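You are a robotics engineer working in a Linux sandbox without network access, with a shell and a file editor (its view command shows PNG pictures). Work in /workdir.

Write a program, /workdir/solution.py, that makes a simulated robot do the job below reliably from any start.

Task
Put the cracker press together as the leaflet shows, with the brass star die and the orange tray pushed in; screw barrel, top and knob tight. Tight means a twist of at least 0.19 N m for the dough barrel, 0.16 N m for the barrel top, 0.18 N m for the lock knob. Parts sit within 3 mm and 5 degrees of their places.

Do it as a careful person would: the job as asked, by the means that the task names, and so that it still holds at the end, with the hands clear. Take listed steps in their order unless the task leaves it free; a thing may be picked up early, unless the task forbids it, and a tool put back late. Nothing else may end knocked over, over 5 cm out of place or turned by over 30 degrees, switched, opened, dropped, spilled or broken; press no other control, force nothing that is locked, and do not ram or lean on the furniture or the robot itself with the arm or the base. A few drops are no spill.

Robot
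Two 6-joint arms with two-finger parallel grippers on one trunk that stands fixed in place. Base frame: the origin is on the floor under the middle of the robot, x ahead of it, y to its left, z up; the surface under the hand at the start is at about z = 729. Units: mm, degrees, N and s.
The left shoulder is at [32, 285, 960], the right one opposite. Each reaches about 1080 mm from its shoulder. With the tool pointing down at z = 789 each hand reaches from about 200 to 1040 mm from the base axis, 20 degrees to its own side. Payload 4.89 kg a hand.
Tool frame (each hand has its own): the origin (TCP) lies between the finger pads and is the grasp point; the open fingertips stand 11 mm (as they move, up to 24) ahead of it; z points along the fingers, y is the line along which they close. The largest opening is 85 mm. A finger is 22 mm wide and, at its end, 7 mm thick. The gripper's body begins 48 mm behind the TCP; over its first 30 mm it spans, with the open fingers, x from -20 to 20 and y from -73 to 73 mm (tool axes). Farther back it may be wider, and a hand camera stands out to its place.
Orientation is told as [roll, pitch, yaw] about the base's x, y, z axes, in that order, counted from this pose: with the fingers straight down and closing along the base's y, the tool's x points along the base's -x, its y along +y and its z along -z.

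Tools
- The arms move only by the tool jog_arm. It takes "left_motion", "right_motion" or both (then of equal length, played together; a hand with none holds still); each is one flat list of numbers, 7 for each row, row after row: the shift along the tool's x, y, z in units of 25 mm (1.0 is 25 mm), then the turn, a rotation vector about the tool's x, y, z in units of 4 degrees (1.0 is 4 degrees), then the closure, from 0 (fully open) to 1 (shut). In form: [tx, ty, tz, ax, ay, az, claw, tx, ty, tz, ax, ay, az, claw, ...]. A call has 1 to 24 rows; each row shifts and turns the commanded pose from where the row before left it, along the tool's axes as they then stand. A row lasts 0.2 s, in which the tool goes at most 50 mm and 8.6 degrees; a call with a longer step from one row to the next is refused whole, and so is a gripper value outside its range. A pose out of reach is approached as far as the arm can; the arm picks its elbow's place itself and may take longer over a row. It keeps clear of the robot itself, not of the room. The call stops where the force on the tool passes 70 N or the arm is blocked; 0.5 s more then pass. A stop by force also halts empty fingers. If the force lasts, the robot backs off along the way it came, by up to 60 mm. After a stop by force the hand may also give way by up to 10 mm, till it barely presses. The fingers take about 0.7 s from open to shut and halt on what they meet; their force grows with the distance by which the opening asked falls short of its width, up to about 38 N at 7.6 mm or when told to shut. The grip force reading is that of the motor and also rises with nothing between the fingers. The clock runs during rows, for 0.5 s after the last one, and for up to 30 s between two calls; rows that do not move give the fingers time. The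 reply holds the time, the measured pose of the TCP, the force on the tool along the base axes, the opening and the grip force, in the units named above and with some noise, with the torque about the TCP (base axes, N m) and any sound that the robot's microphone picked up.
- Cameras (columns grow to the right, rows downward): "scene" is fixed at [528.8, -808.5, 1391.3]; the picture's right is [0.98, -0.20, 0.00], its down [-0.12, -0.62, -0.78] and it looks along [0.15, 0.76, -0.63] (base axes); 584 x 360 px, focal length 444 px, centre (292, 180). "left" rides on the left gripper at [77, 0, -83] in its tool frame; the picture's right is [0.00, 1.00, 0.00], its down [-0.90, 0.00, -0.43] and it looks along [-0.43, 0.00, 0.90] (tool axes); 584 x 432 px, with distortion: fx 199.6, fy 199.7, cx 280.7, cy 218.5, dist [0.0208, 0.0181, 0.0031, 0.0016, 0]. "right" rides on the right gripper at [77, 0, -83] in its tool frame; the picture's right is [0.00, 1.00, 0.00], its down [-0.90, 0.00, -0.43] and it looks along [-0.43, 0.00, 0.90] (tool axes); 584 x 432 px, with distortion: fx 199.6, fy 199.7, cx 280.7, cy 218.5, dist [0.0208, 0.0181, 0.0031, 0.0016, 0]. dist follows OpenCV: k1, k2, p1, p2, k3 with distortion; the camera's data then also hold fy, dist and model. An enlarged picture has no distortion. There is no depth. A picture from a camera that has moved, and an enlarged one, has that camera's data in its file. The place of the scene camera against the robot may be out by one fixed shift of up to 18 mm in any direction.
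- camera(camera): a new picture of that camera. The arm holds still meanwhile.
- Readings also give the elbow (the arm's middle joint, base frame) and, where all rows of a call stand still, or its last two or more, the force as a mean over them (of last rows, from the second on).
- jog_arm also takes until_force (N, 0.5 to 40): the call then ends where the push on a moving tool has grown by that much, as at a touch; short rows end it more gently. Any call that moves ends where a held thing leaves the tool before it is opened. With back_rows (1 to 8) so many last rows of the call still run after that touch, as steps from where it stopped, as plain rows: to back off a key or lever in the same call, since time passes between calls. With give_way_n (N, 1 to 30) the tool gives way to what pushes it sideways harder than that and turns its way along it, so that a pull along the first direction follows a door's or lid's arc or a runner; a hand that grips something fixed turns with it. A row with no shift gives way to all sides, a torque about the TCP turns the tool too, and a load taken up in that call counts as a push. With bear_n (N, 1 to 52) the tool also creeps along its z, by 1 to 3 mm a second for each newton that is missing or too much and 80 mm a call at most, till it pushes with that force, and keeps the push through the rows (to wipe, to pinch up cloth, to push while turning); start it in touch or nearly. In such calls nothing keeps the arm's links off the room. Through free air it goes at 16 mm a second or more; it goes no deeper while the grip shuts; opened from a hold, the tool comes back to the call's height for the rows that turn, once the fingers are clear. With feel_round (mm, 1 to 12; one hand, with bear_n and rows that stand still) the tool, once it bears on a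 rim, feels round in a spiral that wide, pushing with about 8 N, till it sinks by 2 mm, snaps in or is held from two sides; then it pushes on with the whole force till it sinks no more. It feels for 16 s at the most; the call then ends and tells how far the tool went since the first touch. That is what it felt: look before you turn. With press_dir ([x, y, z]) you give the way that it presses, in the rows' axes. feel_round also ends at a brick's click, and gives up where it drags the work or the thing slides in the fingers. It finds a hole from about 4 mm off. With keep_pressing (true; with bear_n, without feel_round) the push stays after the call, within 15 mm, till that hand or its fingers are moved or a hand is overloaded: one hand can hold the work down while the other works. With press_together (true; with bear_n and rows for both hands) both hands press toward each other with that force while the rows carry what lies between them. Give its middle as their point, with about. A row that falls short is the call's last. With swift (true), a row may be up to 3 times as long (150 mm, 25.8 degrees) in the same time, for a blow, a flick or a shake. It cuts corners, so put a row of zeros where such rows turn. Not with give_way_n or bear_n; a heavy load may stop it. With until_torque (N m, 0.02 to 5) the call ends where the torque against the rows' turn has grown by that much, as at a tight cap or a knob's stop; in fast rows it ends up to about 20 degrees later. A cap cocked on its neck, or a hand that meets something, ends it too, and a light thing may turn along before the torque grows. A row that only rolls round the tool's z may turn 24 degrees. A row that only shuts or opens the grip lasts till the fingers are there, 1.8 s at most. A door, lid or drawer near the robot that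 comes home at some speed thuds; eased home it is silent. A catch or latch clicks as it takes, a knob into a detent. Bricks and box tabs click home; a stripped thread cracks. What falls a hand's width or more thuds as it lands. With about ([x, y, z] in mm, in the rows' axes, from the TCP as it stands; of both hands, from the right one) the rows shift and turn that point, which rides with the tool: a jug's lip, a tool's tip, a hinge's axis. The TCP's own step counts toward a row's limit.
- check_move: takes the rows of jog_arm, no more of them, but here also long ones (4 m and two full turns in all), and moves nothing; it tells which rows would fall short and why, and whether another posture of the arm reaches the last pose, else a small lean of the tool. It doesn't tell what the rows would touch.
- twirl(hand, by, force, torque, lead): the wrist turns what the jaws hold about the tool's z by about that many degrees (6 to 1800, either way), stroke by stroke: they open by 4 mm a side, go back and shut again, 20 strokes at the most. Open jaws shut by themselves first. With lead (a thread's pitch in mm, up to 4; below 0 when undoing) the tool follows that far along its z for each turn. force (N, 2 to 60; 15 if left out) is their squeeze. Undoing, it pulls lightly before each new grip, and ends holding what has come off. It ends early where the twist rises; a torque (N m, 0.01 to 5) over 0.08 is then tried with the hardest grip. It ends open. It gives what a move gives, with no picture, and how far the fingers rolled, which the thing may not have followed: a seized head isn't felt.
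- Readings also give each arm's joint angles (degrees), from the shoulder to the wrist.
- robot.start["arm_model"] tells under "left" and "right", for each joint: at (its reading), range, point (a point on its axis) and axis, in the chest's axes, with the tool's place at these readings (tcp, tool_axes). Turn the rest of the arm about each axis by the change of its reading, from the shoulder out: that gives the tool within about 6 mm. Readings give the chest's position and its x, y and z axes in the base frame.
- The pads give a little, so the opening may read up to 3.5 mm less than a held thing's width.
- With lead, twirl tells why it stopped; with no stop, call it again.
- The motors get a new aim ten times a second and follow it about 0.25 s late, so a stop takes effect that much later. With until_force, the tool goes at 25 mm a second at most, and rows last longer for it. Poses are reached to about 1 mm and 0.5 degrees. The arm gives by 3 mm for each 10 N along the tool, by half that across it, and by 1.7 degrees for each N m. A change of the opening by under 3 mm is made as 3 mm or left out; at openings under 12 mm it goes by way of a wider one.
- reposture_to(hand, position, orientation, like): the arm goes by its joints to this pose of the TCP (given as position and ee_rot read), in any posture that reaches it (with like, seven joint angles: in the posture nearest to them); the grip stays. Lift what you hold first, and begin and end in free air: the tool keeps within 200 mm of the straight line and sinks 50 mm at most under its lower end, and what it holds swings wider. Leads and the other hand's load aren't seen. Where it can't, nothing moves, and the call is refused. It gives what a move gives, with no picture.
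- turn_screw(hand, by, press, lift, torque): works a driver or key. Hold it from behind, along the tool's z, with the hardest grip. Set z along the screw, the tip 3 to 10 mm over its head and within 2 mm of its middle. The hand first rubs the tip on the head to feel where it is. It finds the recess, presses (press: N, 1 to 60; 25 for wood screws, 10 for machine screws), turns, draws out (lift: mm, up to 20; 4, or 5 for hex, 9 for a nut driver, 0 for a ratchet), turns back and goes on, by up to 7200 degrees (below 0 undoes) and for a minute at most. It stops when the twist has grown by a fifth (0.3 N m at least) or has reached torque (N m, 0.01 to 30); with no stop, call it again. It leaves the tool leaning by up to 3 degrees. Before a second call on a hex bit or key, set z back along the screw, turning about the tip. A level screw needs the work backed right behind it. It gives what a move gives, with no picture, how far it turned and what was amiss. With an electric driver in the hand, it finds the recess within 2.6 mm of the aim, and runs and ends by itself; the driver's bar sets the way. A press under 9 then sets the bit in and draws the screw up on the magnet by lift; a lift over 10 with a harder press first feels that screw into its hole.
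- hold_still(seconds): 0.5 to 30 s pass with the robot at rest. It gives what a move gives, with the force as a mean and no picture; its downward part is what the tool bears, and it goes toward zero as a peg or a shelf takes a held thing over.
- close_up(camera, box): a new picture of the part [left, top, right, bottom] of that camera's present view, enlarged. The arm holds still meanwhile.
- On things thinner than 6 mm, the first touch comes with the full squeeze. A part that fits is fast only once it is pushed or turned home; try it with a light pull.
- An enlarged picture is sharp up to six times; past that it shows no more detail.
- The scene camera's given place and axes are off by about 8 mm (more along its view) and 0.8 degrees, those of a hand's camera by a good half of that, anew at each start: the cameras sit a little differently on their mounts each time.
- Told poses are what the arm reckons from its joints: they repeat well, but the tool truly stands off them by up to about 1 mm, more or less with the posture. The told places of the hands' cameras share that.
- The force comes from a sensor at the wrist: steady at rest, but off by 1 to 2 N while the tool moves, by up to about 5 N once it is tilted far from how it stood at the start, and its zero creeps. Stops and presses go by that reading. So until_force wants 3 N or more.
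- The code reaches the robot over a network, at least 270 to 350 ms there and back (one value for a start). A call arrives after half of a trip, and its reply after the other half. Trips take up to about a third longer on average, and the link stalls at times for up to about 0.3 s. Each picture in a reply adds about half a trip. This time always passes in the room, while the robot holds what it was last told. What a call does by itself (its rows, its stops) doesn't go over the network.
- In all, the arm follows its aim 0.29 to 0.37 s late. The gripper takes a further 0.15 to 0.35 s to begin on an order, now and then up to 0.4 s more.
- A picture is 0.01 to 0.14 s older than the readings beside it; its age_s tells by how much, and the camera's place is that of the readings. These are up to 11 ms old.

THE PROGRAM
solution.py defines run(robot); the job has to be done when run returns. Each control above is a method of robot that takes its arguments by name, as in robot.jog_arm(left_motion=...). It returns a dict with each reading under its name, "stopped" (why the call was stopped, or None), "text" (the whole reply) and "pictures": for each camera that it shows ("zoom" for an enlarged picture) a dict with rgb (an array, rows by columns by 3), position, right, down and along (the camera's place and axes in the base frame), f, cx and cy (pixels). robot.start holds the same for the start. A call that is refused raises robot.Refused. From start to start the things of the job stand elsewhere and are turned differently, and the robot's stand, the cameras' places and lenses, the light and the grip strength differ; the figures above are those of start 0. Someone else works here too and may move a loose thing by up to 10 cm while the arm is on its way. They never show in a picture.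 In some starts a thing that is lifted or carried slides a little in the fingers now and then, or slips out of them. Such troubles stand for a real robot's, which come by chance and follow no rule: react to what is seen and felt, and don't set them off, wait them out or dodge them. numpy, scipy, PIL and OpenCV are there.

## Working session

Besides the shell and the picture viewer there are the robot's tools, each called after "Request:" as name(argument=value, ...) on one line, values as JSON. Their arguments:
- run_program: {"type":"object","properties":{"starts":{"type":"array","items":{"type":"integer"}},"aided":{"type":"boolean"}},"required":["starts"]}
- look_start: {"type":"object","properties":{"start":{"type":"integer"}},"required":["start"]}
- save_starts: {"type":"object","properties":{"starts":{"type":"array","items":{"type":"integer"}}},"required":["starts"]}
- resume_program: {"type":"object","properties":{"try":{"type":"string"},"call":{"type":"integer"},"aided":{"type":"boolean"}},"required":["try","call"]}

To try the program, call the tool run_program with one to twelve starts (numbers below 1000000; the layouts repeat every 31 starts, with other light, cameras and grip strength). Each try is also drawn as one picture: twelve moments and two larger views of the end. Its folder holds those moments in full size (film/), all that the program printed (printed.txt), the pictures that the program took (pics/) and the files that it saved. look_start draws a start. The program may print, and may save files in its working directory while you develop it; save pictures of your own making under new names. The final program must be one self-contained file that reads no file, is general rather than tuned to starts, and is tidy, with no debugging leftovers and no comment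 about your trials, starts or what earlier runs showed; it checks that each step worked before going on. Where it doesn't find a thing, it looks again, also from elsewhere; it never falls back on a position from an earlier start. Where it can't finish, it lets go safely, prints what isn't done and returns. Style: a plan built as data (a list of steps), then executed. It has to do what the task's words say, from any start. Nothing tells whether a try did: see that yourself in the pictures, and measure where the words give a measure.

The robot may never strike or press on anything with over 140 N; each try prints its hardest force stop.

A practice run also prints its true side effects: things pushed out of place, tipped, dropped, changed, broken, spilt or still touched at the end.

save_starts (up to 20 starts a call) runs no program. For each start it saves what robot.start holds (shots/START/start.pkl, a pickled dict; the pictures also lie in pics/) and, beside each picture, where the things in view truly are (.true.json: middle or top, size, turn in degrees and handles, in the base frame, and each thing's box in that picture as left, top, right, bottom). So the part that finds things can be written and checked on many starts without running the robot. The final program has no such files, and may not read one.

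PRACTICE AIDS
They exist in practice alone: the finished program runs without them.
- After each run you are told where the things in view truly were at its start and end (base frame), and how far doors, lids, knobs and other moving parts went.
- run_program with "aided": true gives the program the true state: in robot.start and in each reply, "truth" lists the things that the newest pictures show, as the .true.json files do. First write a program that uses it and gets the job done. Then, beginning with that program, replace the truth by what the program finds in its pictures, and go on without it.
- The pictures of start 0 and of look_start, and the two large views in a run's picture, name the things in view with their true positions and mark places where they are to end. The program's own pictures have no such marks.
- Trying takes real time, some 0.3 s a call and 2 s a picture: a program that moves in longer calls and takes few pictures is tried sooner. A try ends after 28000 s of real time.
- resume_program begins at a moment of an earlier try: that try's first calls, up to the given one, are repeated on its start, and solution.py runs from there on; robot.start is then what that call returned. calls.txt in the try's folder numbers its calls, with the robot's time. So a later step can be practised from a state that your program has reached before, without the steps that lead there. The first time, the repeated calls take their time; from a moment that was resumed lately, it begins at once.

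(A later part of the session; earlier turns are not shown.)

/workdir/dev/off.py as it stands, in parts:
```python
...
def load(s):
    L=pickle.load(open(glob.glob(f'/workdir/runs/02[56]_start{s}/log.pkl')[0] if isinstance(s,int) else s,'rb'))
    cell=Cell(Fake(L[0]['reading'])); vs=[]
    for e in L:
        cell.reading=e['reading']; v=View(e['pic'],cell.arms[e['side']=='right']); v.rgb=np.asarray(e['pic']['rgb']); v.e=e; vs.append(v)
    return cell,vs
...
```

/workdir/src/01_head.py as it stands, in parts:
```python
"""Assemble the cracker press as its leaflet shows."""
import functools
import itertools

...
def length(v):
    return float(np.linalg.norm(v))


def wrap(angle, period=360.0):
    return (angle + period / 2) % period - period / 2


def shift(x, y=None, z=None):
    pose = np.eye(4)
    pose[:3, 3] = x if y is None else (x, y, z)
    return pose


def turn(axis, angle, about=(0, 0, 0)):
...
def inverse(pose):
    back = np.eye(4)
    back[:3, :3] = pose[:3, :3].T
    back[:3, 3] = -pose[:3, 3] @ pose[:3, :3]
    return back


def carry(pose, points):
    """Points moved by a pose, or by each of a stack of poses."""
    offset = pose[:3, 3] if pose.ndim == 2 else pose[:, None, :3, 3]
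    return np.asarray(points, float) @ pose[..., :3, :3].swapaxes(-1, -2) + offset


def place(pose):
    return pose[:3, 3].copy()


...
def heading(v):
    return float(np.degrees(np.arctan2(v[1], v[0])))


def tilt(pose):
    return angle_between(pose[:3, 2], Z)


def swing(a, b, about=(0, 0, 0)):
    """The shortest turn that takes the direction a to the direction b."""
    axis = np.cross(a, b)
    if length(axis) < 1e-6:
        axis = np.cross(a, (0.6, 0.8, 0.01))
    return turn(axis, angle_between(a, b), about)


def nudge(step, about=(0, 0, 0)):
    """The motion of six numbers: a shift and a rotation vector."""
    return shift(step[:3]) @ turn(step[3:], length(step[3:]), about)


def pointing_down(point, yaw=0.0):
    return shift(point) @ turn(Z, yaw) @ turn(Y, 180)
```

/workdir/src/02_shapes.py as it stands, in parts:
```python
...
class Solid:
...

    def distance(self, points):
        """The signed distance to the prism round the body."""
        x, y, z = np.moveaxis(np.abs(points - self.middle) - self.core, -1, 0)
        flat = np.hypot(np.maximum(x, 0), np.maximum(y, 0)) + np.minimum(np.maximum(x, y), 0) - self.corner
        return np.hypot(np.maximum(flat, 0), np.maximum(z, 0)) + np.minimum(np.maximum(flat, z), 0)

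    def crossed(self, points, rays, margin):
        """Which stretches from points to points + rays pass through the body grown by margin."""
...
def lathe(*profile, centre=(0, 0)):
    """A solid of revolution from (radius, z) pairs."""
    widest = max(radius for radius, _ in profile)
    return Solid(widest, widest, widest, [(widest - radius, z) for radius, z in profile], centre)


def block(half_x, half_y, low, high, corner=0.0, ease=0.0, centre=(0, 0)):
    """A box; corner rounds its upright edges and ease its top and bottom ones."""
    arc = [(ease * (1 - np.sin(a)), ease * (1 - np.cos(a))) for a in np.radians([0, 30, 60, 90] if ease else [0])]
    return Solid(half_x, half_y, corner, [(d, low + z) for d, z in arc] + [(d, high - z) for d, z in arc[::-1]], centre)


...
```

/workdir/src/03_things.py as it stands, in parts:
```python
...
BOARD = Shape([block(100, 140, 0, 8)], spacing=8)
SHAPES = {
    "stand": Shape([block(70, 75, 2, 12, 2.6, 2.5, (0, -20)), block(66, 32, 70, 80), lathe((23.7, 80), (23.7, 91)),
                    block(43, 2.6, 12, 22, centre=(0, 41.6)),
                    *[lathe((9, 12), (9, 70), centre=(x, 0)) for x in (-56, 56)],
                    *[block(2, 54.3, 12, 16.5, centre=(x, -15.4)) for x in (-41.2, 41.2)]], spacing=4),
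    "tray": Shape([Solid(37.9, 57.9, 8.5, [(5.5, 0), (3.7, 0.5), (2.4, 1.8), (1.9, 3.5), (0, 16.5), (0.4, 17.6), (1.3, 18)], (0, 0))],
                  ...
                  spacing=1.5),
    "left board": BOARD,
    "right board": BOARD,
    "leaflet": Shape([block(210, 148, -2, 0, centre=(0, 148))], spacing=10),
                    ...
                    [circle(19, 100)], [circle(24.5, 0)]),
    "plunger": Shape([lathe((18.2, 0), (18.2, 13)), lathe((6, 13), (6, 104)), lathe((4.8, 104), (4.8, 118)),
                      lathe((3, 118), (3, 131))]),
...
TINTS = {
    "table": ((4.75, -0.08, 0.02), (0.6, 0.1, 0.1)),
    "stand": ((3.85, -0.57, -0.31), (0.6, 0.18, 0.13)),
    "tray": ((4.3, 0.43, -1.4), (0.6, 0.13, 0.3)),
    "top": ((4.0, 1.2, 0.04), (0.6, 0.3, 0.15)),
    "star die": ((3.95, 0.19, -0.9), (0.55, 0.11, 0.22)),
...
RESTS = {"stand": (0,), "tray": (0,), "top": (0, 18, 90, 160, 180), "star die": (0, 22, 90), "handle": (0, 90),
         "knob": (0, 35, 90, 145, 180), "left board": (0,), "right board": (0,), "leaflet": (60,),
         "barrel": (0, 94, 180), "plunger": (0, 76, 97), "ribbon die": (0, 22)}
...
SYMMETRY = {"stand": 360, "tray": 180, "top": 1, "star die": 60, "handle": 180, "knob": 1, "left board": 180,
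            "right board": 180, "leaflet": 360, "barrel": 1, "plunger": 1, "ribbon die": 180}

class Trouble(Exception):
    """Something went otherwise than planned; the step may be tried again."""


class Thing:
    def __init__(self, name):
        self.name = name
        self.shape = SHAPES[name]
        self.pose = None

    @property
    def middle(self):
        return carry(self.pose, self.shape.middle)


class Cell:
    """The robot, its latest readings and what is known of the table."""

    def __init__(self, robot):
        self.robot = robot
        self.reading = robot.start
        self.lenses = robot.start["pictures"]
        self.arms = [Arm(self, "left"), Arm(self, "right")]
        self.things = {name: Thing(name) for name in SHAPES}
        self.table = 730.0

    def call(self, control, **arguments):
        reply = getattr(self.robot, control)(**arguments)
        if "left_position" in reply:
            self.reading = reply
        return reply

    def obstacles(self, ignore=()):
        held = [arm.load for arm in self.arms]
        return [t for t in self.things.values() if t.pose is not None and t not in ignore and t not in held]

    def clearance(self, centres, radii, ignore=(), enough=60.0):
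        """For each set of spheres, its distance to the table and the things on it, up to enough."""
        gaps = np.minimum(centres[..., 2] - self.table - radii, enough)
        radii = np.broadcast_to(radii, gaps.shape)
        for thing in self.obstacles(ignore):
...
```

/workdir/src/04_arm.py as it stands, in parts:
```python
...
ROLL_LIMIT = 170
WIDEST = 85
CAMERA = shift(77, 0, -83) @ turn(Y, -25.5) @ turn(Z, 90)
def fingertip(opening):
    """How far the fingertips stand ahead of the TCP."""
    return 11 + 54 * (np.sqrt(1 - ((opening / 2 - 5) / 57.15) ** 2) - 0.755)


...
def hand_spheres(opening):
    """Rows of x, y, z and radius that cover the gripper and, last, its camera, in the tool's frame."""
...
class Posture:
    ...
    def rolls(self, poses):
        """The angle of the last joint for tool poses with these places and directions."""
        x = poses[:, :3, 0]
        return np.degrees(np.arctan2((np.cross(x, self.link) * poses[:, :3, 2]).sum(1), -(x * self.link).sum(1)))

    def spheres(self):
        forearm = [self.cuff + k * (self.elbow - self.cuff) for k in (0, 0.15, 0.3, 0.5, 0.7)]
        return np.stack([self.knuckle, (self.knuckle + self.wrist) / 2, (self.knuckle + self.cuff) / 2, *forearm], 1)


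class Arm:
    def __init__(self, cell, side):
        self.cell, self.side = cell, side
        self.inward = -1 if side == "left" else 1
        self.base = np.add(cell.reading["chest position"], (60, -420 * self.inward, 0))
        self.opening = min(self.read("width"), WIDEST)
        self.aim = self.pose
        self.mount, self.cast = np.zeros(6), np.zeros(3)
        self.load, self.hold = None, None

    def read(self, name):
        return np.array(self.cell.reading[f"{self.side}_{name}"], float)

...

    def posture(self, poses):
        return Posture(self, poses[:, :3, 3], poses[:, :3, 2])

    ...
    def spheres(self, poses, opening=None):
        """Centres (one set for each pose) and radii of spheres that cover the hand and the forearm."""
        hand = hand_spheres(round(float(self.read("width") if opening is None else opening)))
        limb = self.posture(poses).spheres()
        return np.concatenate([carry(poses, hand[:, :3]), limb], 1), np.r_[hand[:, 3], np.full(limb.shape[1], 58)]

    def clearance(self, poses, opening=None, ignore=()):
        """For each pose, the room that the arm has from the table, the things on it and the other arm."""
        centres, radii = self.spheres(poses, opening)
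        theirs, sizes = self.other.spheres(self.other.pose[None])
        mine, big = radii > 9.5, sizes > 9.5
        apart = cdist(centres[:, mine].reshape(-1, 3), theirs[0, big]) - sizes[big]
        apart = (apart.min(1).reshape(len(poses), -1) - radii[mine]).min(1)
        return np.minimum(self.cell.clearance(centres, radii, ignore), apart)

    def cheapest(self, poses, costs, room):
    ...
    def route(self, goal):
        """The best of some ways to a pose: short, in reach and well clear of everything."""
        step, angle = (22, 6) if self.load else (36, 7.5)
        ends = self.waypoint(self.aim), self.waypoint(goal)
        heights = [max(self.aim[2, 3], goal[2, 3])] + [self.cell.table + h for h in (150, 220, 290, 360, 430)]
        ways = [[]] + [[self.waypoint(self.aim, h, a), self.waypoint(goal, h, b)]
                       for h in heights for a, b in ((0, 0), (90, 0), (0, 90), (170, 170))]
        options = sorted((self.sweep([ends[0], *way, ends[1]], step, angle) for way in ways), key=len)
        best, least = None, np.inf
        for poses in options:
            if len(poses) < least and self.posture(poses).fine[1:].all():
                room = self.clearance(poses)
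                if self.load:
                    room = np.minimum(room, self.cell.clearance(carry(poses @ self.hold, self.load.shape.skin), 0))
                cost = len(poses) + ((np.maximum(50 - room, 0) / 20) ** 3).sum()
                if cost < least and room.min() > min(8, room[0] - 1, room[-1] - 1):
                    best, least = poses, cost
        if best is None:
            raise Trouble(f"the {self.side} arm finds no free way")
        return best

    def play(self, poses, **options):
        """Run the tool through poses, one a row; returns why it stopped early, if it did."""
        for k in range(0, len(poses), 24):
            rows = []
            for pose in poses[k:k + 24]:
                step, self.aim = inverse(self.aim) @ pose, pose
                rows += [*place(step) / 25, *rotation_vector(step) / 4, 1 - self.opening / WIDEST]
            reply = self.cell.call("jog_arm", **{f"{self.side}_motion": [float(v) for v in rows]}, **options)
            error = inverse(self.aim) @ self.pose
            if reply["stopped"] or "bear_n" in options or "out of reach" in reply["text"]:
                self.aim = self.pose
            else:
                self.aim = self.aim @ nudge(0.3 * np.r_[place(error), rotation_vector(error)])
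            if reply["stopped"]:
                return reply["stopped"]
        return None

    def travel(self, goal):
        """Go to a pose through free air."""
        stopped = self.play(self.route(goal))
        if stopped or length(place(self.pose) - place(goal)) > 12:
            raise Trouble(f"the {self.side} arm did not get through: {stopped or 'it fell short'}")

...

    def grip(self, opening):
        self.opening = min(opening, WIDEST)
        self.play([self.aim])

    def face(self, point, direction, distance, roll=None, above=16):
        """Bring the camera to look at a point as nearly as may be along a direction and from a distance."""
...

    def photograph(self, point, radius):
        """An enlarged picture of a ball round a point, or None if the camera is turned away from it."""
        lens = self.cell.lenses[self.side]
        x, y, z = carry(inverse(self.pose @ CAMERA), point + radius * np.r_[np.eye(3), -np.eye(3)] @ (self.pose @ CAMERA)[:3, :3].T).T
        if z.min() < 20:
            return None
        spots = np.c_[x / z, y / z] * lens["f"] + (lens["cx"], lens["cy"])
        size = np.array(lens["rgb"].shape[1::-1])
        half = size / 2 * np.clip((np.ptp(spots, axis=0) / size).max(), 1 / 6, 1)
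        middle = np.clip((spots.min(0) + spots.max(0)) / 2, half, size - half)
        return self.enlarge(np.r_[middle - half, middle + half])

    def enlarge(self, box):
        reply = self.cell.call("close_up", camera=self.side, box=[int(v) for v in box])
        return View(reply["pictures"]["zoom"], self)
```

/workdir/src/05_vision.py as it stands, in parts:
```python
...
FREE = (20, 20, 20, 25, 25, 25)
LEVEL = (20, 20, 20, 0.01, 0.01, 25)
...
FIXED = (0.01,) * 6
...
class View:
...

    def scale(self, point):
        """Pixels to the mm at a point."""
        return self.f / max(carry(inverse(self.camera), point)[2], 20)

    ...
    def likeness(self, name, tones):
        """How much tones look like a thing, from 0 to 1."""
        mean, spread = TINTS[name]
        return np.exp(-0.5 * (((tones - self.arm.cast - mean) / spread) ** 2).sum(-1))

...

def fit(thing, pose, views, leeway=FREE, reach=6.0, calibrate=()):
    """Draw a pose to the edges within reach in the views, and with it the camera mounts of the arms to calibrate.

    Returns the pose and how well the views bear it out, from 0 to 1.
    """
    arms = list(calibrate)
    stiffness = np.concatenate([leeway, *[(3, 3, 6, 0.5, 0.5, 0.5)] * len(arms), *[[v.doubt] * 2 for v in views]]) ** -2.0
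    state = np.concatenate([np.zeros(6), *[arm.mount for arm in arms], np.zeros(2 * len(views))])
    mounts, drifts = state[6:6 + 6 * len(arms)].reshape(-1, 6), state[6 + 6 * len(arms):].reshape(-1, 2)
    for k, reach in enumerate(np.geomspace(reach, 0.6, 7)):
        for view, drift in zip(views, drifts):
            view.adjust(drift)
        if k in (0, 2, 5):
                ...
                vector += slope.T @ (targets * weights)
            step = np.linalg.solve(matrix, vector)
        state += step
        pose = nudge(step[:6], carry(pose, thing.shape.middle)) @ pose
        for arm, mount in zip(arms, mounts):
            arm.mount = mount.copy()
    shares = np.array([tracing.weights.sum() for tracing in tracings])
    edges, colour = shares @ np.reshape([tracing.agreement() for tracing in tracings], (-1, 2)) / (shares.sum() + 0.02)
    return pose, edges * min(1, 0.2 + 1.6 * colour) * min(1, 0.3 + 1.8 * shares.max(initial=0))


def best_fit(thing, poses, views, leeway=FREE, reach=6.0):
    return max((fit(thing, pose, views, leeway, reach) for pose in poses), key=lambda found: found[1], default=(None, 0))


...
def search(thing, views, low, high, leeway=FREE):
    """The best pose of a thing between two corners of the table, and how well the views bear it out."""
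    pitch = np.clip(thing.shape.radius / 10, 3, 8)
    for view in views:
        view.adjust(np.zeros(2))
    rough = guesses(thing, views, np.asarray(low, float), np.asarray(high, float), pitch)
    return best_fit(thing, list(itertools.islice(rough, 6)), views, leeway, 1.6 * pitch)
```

```bash
cd /workdir && cp -r src tmp/src_v0 && python - <<'E'
import re
def sub(f,a,b,n=1):
    s=open(f).read(); assert a in s,(f,a); open(f,'w').write(s.replace(a,b,n))
f='src/03_things.py'
sub(f,'lathe((4.8, 104), (4.8, 118))','block(4, 4, 104, 118)')
s=open(f).read(); s=s[:s.index('class Trouble')]+'''class Trouble(Exception):
    """Something went otherwise than planned; the step may be tried again."""


class Thing:
    """A thing that lies on the table, or rides with a carrier: a hand or the stand."""

    def __init__(self, name):
        self.name, self.shape = name, SHAPES[name]
        self.put(None)

    def put(self, pose, carrier=None):
        self.carrier, self.offset = carrier, inverse(carrier.pose) @ pose if carrier else pose

    @property
    def pose(self):
        return self.carrier.pose @ self.offset if self.carrier else self.offset

    @property
    def middle(self):
        return carry(self.pose, self.shape.middle)


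class Cell:
    """The robot, its latest readings and what is known of the table."""

    def __init__(self, robot):
        self.robot = robot
        self.reading = robot.start
        self.lenses = robot.start["pictures"]
        self.arms = [Arm(self, "left"), Arm(self, "right")]
        self.things = {name: Thing(name) for name in SHAPES}
        self.stand = self.things["stand"]
        self.boards = [thing for thing in self.things.values() if thing.shape is BOARD]
        self.table, self.left_wall = 730.0, 520.0
        self.chance = np.random.default_rng(0)

    def call(self, control, **arguments):
        reply = getattr(self.robot, control)(**arguments)
        if "left_position" in reply:
            self.reading = reply
        return reply

    def nearest_arm(self, point):
        return min(self.arms, key=lambda arm: arm.distance(point))

    def obstacles(self, ignore=()):
        return [thing for thing in self.things.values() if thing.pose is not None and thing not in ignore
                and thing.carrier not in [*ignore, *self.arms]]

    def clearance(self, centres, radii, ignore=(), enough=60.0):
        """For each set of spheres, its distance to the table, the wall and the things, up to enough."""
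        gaps = np.minimum(np.minimum(centres[..., 2] - self.table, self.left_wall - centres[..., 1]) - radii, enough)
        radii = np.broadcast_to(radii, gaps.shape)
        for thing in self.obstacles(ignore):
            near = ((centres - thing.middle) ** 2).sum(-1) < (thing.shape.radius + radii + enough) ** 2
            if near.any():
                distance = thing.shape.distance(carry(inverse(thing.pose), centres[near]))
                gaps[near] = np.minimum(gaps[near], distance - radii[near])
        return gaps.min(-1)

'''
open(f,'w').write(s)

f='src/01_head.py'
sub(f,'import functools\n','import collections\nimport functools\n')
open(f,'a').write('''
def slant(bearing, lean):
    """The direction that leans from straight down toward a bearing."""
    return carry(turn(Z, bearing) @ turn(Y, -lean), -Z)


def spun_like(goal, pose, period):
    """The goal turned about its z by as many periods as bring it nearest to a pose."""
    spin = heading((inverse(goal) @ pose)[:3, 0])
    return goal @ turn(Z, spin - wrap(spin, period))

''')

f='src/04_arm.py'
sub(f,'self.load, self.hold = None, None','self.load, self.span = None, 0')
sub(f,'''    def posture(self, poses):''','''    def distance(self, points):
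        return np.linalg.norm((points - self.base)[..., :2], axis=-1)

    def bearing(self, point):
        return heading(point - self.base)

    def posture(self, poses):''')
sub(f,'''        theirs, sizes = self.other.spheres(self.other.pose[None])
''','''        room = self.cell.clearance(centres, 1.1 * radii, ignore)
        if self.other in ignore:
            return room
        theirs, sizes = self.other.spheres(self.other.pose[None])
''')
sub(f,'''        apart = (apart.min(1).reshape(len(poses), -1) - radii[mine]).min(1)
        return np.minimum(self.cell.clearance(centres, radii, ignore), apart)
''','''        return np.minimum(room, (apart.min(1).reshape(len(poses), -1) - radii[mine]).min(1))
''')
sub(f,'''                    room = np.minimum(room, self.cell.clearance(carry(poses @ self.hold, self.load.shape.skin), 0))
''','''                    skin = carry(poses @ self.load.offset, self.load.shape.skin)
                    room = np.minimum(room, self.cell.clearance(skin, 0))
''')
sub(f,'[float(v) for v in rows]','np.round(rows, 5).tolist()')
sub(f,'''            if reply["stopped"]:
                return''','''            if self.load and self.read("width") < self.span - 4:
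                raise Trouble(f"the {self.unload().name} slipped out of the fingers")
            if reply["stopped"]:
                return''')
sub(f,'''    def grip(self, opening):
        self.opening = min(opening, WIDEST)
        self.play([self.aim])
''','''    def spin(self, angle, rate=22.5, **options):
        """Roll the tool about its z, by at most rate degrees a row."""
        angles = np.linspace(0, angle, int(abs(angle) / rate) + 2)[1:]
        return self.play([self.aim @ turn(Z, a) for a in angles], **options)

    def park(self):
        rest = pointing_down((430, -400 * self.inward, 1080))
        if length(place(rest) - place(self.pose)) > 20:
            self.travel(rest)

    def grip(self, opening):
        self.opening = min(opening, WIDEST)
        self.play([self.aim])

    def clasp(self, thing):
        """Shut the fingers on a thing with their whole force."""
        self.grip(WIDTHS[thing.name] - 9)
        self.span = self.read("width")
        if abs(self.span - WIDTHS[thing.name] + 0.5) > 3:
            raise Trouble(f"the fingers did not close squarely on the {thing.name}")

    def unload(self):
        thing, self.load = self.load, None
        thing.put(thing.pose)
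        return thing
''')
s=open(f).read(); a=s.index('    def photograph'); b=s.index('        size = np.array(lens')
s=s[:a]+'''    def photograph(self, point, radius):
        """An enlarged picture of a ball round a point."""
        lens = self.cell.lenses[self.side]
        ball = carry(inverse(self.pose @ CAMERA), point) + radius * np.r_[np.eye(3), -np.eye(3)]
        spots = ball[:, :2] / np.maximum(ball[:, 2:], 20) * lens["f"] + (lens["cx"], lens["cy"])
'''+s[b:]
open(f,'w').write(s)

f='src/05_vision.py'
sub(f,'''    def scale(self, point):''','''    def anchor(self):
        """Keep the camera where the latest fit has put it."""
        self.told, self.doubt = self.camera @ inverse(nudge(self.arm.mount)), 0.05

    def scale(self, point):''')
sub(f,'reach=6.0, calibrate=()):','reach=6.0, whole=0.25, calibrate=()):')
sub(f,'''    Returns the pose and how well the views bear it out, from 0 to 1.
''','''    Returns the pose and how well the views bear it out, from 0 to 1; for full marks
    one of them has to show the share whole of the thing's edges.
''')
sub(f,'min(1, 0.3 + 1.8 * shares.max(initial=0))','min(1, shares.max(initial=0) / whole)')
sub(f,'''def best_fit(thing, poses, views, leeway=FREE, reach=6.0):
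    return max((fit(thing, pose, views, leeway, reach) for pose in poses), key=lambda found: found[1], default=(None, 0))
''','''def best_fit(thing, poses, views, leeway=FREE, reach=6.0, whole=0.25):
    """The best fit from several poses; in doubt the thing is taken to be upright."""
    fits = [fit(thing, pose, views, leeway, reach, whole) for pose in poses]
    return max(fits, key=lambda found: found[1] - 0.003 * np.sqrt(tilt(found[0])), default=(None, 0))


def twins(thing, pose):
    """A pose, and those that could be mistaken for it."""
    middle = thing.shape.middle
    poses = [pose]
    if 3 < tilt(pose) < 40:
        poses.append(swing(pose[:3, 2], Z, carry(pose, middle)) @ pose)
    if 180 in RESTS[thing.name]:
        poses.append(pose @ turn(X, 180, middle))
    if thing.name == "star die":
        poses += [pose @ turn(Z, angle) for angle in (-20, 20)]
    return poses
''')
sub(f,'''    return best_fit(thing, list(itertools.islice(rough, 6)), views, leeway, 1.6 * pitch)
''','''    pose, _ = best_fit(thing, list(itertools.islice(rough, 6)), views, leeway, 1.6 * pitch, 0.7)
    return best_fit(thing, [] if pose is None else twins(thing, pose), views, leeway, 4, 0.7)
''')
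E
cat > src/06_finding.py <<'E'

# ----------------------------------------------------------------- finding

CREDIBLE = 0.45


def scan_table(arm):
    """Pictures of an arm's half of the table."""
    arm.other.park()
    size = np.tile(arm.cell.lenses[arm.side]["rgb"].shape[1::-1], 2)
    views = []
    for x, y, lean in (640, 310, 14), (770, 260, 25), (770, 40, 25), (640, 90, 14):
        station = (x, -arm.inward * y, 1090) + arm.cell.chance.uniform(-15, 15, 3)
        arm.travel(pointing_down(station) @ turn(Y, -lean))
        views += [arm.enlarge(size * (left, 0, left + 0.55, 0.55)) for left in (0.035, 0.41)]
    return views


def look_round(arm, point, radius, distance, stations):
    """Pictures of a ball from stations of bearing, lean and wrist roll, never twice from quite the same places."""
    arm.other.park()
    views = []
    for bearing, lean, *roll in stations:
        bearing += arm.bearing(point) + arm.cell.chance.uniform(-12, 12)
        arm.face(point, slant(bearing, lean), distance, *roll)
        views.append(arm.photograph(point, radius))
    return views


def leeway_of(thing):
    return LEVEL if thing.shape is BOARD or thing.name == "stand" else FREE


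def spot(thing, views, low, high):
    """Note where a thing is if the views show it between two corners of the table; tells whether they do."""
    pose, quality = search(thing, views, low, high, leeway_of(thing))
    if quality > 0.8 * CREDIBLE:
        thing.put(pose)
    return quality > 0.8 * CREDIBLE


def work_area(cell):
    corners = np.vstack([carry(board.pose, BOARD.corners) for board in cell.boards])[:, :2]
    return corners.min(0) - 130, (place(cell.things["leaflet"].pose)[0] + 60, corners[:, 1].max() + 130)


def calibrate(cell, scans):
    """Measure on the stand how each camera sits on its hand, and on the table how it renders colours."""
    stand, views = cell.stand, list(scans)
    for arm in reversed(cell.arms):
        stations = (0, 12, -150), (70, 35, -75), (0, 45, 0), (-70, 35, 75), (0, 12, 150)
        views += look_round(arm, stand.middle, 120, 300, stations)
    for reach in 10, 3:
        stand.put(fit(stand, stand.pose, views, LEVEL, reach, calibrate=cell.arms)[0])
    cell.table = stand.pose[2, 3]
    for arm in cell.arms:
        own = [view for view in views if view.arm is arm]
        tones = np.vstack([view.tones[::8, ::8].reshape(-1, 3) for view in own])
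        arm.cast = (np.median(tones[own[0].likeness("table", tones) > 0.2], 0) - TINTS["table"][0]) * (0, 1, 1)
    if min(fit(stand, stand.pose, [view], FIXED, 2)[1] for view in views[len(scans):]) < 0.8 * CREDIBLE:
        raise Trouble("the views of the stand disagree")


def survey(cell):
    """Find everything on the table."""
    for arm in cell.arms:
        arm.mount, arm.cast = np.zeros(6), np.zeros(3)
    views = [view for arm in cell.arms for view in scan_table(arm)]
    for thing in cell.things.values():
        thing.put(None)
    if not spot(cell.stand, views, (520, -480), (1080, 600)):
        raise Trouble("the stand is not to be seen")
    y = cell.stand.middle[1]
    areas = {"left board": ((520, y), (1080, 640)), "right board": ((520, -520), (1080, y)),
             "leaflet": ((960, y - 200), (1170, y + 200))}
    spot(cell.things["leaflet"], views, *areas["leaflet"])
    calibrate(cell, views)
    for name, area in areas.items():
        if not spot(cell.things[name], views, *area):
            raise Trouble(f"the {name} is not to be seen")
    cell.left_wall = max(cell.left_wall, cell.things["left board"].middle[1] + 370)
    for thing in cell.things.values():
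        if thing.pose is None:
            spot(thing, views, *work_area(cell))


def study(cell, thing):
    """Measure a thing from close by where it is thought to be; tells whether it is there."""
    if thing.pose is None:
        return False
    size = thing.shape.radius
    thing.views = look_round(cell.nearest_arm(thing.middle), thing.middle, size + 18, 190 + size, [(-55, 35), (55, 35)])
    pose, _ = best_fit(thing, twins(thing, thing.pose), thing.views, leeway_of(thing), 5 + size / 15)
    pose, quality = fit(thing, pose, thing.views, leeway_of(thing), 2)
    if quality > CREDIBLE:
        thing.put(pose)
    return quality > CREDIBLE


def seek_nearby(cell, thing):
    if thing.pose is None:
        return False
    point = np.r_[thing.middle[:2], cell.table]
    views = look_round(cell.nearest_arm(point), point, 170, 400, [(-70, 30), (0, 15), (70, 30)])
    return spot(thing, views, point[:2] - 140, point[:2] + 140)


def seek_everywhere(cell, thing):
    return spot(thing, [view for arm in cell.arms for view in scan_table(arm)], *work_area(cell))


def locate(cell, thing):
    """Measure where a thing is now, looking farther and farther from where it last was."""
    if not (study(cell, thing) or any(seek(cell, thing) and study(cell, thing) for seek in (seek_nearby, seek_everywhere))):
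        raise Trouble(f"the {thing.name} is not to be found")

E
cat > src/07_grips.py <<'E'

# ------------------------------------------------------------------- grips
# A grip is a pose of the tool in a thing's frame. The fingers always close at right angles to the thing's z.

WIDTHS = {"stand": 64, "tray": 75.5, "star die": 40, "barrel": 44, "plunger": 12, "top": 54, "handle": 24, "knob": 27.5}
GAP = 24        # by how much the fingers open wider than a thing
STANDOFF = 50   # from how far the hand goes straight to a thing, and a thing straight down


def grips_at(name, point, pitch, depth, yaw=0):
    """The two grips, camera above and below, that lean by pitch and have a point depth behind the fingertips."""
    grip = pointing_down(point, yaw) @ turn(Y, pitch) @ shift(0, 0, depth - fingertip(WIDTHS[name]))
    return [grip, grip @ turn(Z, 180)]


def down_to(name, level, pitches, yaws=(0,), y=0):
    """Grips whose fingers reach to a level of the thing."""
    return [grip for pitch, a in zip(pitches, np.radians(np.abs(pitches))) for yaw in yaws
            for grip in grips_at(name, (0, y, level + np.copysign(11 * np.sin(a), np.cos(a)) + 10 * np.cos(a)), pitch, 10, yaw)]


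def across(name, level, beyond, pitches):
    """Grips whose fingers cross the thing's axis at a level and reach that far beyond it."""
    return [grip for pitch, a in zip(pitches, np.radians(pitches))
            for grip in grips_at(name, (0, 0, level), pitch, (beyond - 11 * abs(np.cos(a))) / np.sin(a))]


STYLES = {
    "stand": [grip for x in (0, -40, 40) for pitch in range(-45, 46, 15) for grip in grips_at("stand", (x, 0, 75), pitch, 20)],
    "tray": down_to("tray", 7, (0, -12, 12, -25, 25, -38, 38), (90,), -41) + down_to("tray", 4, (20, 35), (90,)),
    "star die": down_to("star die", 5.5, (0, 12, 24), (0, 20, 40)) + down_to("star die", 2.5, (24, 36), (0, 20, 40)),
    "barrel": (down_to("barrel", 66, (0, 15, 30)) + across("barrel", 54, 18, (45, 60, 75, 90, 105, 120))
               + across("barrel", 63, 18, (135,))),
    "plunger": down_to("plunger", 84, (0, 15, 30, 45)) + across("plunger", 55, 9, (45, 60, 75, 90, 105, 120, 135)),
    "top": down_to("top", 2.5, (0, 15, 30, 45)) + down_to("top", 19.5, (135,)),
    "handle": down_to("handle", 3, (0, 15, 30, 45)),
    "knob": down_to("knob", 3, (0, 15, 30, 45)) + down_to("knob", 14.5, (135,)),
}

# For each thing, one row for each style of grip and one column for each turn that leaves the thing as it was.
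GRIPS = {name: np.array([[turn(Z, a) @ style for a in range(0, 360, max(SYMMETRY[name], 15))] for style in styles])
         for name, styles in STYLES.items()}

Move = collections.namedtuple("Move", "cost arm choice grip goal")


def grip_costs(cell, thing, path, ignore=()):
    """For each arm and grip, the cost of holding a thing along a path and of taking or leaving it at the path's end."""
    grips, width = GRIPS[thing.name].reshape(-1, 4, 4), WIDTHS[thing.name]
    stages = [(pose @ grips, width) for pose in reversed(path)]
    stages += [(path[-1] @ grips @ shift(0, 0, -back), min(width + GAP, WIDEST)) for back in (0, STANDOFF)]
    costs = np.tile((np.degrees(np.arccos(np.clip(-stages[0][0][:, 2, 2], -1, 1))) / 15) ** 2, (2, 1))
    for arm, cost in zip(cell.arms, costs):
        for poses, _ in stages:
            posture = arm.posture(poses)
            fine = posture.fine & (posture.stretch < 0.98) & (np.abs(posture.rolls(poses)) < ROLL_LIMIT - 8)
            cost += np.where(fine, posture.strain / len(stages), np.inf)
        for poses, opening in stages:
            usable = np.isfinite(cost)
            if usable.any():
                room = arm.clearance(poses[usable], opening, [thing, arm.other, *ignore])
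                cost[usable] += np.where(room > 0.5, 8 / (np.abs(room) + 1), np.inf)
    return costs.reshape(2, *GRIPS[thing.name].shape[:2])


def from_above(cell, thing, pose):
    """The path down to a resting pose, raised by as much as that seems to lie within its support."""
    sunk = min(cell.clearance(carry(pose, thing.shape.points), 0, [thing]), 0)
    return [shift(0, 0, height - sunk) @ pose for height in (STANDOFF, 0)]


def best_move(cell, thing, takes, leaves, goal):
    """The cheapest way to take a thing and leave it at a goal, from the costs of the grips at both ends."""
    total = takes.min(2) + leaves.min(2)
    side, style = np.unravel_index(total.argmin(), total.shape)
    take, leave, grips = takes[side, style].argmin(), leaves[side, style].argmin(), GRIPS[thing.name][style]
    return Move(total.min(), cell.arms[side], (side, style, take), grips[take], goal @ grips[leave] @ inverse(grips[take]))


def stopovers(cell, thing, avoid):
    """For each way that a thing can rest, the handiest free place on each board that is not near a point to avoid."""
    lying = [rest for rest in RESTS[thing.name] if 85 < rest < 100 and SYMMETRY[thing.name] == 1]
    turns = [turn(Z, yaw) for yaw in range(0, SYMMETRY[thing.name], 45)]
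    turns += [turn(Z, yaw) @ turn(X, rest) for rest in lying for yaw in range(0, 360, 45)]
    for turned, board in itertools.product(turns, cell.boards):
        pose = turned @ shift(-thing.shape.middle)
        pose[2, 3] += BOARD.height - carry(pose, thing.shape.corners)[:, 2].min()
        spots = carry(board.pose, [(x, y, 0) for x in range(-60, 61, 20) for y in range(-100, 101, 20)])
        skin = spots[:, None] + carry(pose, thing.shape.skin)
        inside = (BOARD.corners.max(0) - np.abs(carry(inverse(board.pose), skin)))[..., :2].min((1, 2))
        room = np.min([other.shape.distance(carry(inverse(other.pose), skin)).min(1)
                       for other in cell.obstacles([thing, *cell.boards])], 0)
        if avoid is not None:
            room = np.minimum(room, np.linalg.norm((skin - avoid)[..., :2], axis=2).min(1) - 90)
        reach = np.max([arm.distance(spots) for arm in cell.arms], 0)
        merit = 3 * np.minimum(room, 50) + 2 * np.minimum(inside, 30) - np.maximum(reach, 780)
        free = (room > 15) & (inside > 6)
        if free.any():
            yield shift(spots[free][merit[free].argmax()]) @ pose


def best_stopover(cell, thing, takes, leaves=None, avoid=None):
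    """The best move to a place on a board; with leaves, its cost includes that of going on from there."""
    moves = []
    for pose in stopovers(cell, thing, avoid):
        there = grip_costs(cell, thing, from_above(cell, thing, pose))
        onward = there.min() if leaves is None else min((there.min(2) + leaves.min(2)).min(), 150 + there.min())
        move = best_move(cell, thing, takes, there, pose)
        moves.append(move._replace(cost=move.cost + onward + tilt(pose) / 6))
    return min(moves, key=lambda move: move.cost, default=Move(np.inf, None, None, None, None))

E
```

```text
(no output)
```

```bash
cd /workdir && wc -l src/*.py && python - <<'E'
exec(open('dev/off.py').read())
print({n:g.shape for n,g in GRIPS.items()})
# self-consistency of the styles
for n,st in STYLES.items():
    out=[]
    for g in st:
        h=hand_spheres(round(WIDTHS[n])+1); c=carry(g,h[:,:3]); d=SHAPES[n].distance(c)-h[:,3]
        out.append(f'{d[h[:,3]<7].min():.0f}/{d[h[:,3]>7].min():.0f}')
    print(n,' '.join(out))
E
```

```text
  106 src/01_head.py
  110 src/02_shapes.py
  117 src/03_things.py
  260 src/04_arm.py
  282 src/05_vision.py
  116 src/06_finding.py
  111 src/07_grips.py
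 1102 total
{'stand': (42, 1, 4, 4), 'tray': (18, 2, 4, 4), 'star die': (30, 6, 4, 4), 'barrel': (20, 24, 4, 4), 'plunger': (22, 24, 4, 4), 'top': (10, 24, 4, 4), 'handle': (8, 2, 4, 4), 'knob': (10, 24, 4, 4)}
stand 0/3 0/3 0/8 0/8 0/13 0/13 0/13 0/13 0/13 0/13 0/8 0/8 0/3 0/3 0/3 0/3 0/8 0/8 0/13 0/13 0/15 0/15 0/13 0/13 0/8 0/8 0/1 0/-5 0/-5 0/1 0/8 0/8 0/13 0/13 0/15 0/15 0/13 0/13 0/8 0/8 0/3 0/3
tray 1/27 1/27 1/27 1/27 1/27 1/27 1/26 1/26 1/25 1/25 1/25 1/25 1/20 1/19 1/23 1/23 1/19 1/19
star die 1/30 1/30 1/30 1/30 0/30 1/30 1/31 1/31 1/31 1/31 1/31 1/31 1/30 1/30 1/30 1/30 1/30 1/30 1/28 1/28 1/28 1/28 1/28 1/28 1/27 1/27 1/27 1/27 1/27 1/27
barrel 1/9 1/9 1/10 1/10 1/12 1/12 1/4 1/4 1/9 1/9 1/12 1/12 1/13 1/13 1/8 1/8 1/3 1/3 1/-1 1/-1
plunger 1/4 1/4 1/5 1/5 1/8 1/8 1/13 1/13 1/14 1/14 1/21 1/21 1/25 1/25 1/25 1/25 1/21 1/21 1/11 1/11 1/2 1/2
top 1/25 1/25 1/25 1/25 1/24 1/24 1/22 1/22 1/19 1/19
handle 0/25 0/25 0/25 0/25 0/22 0/22 0/14 0/14
knob 1/24 1/24 1/26 1/26 1/25 1/25 1/24 1/24 1/26 1/26
```

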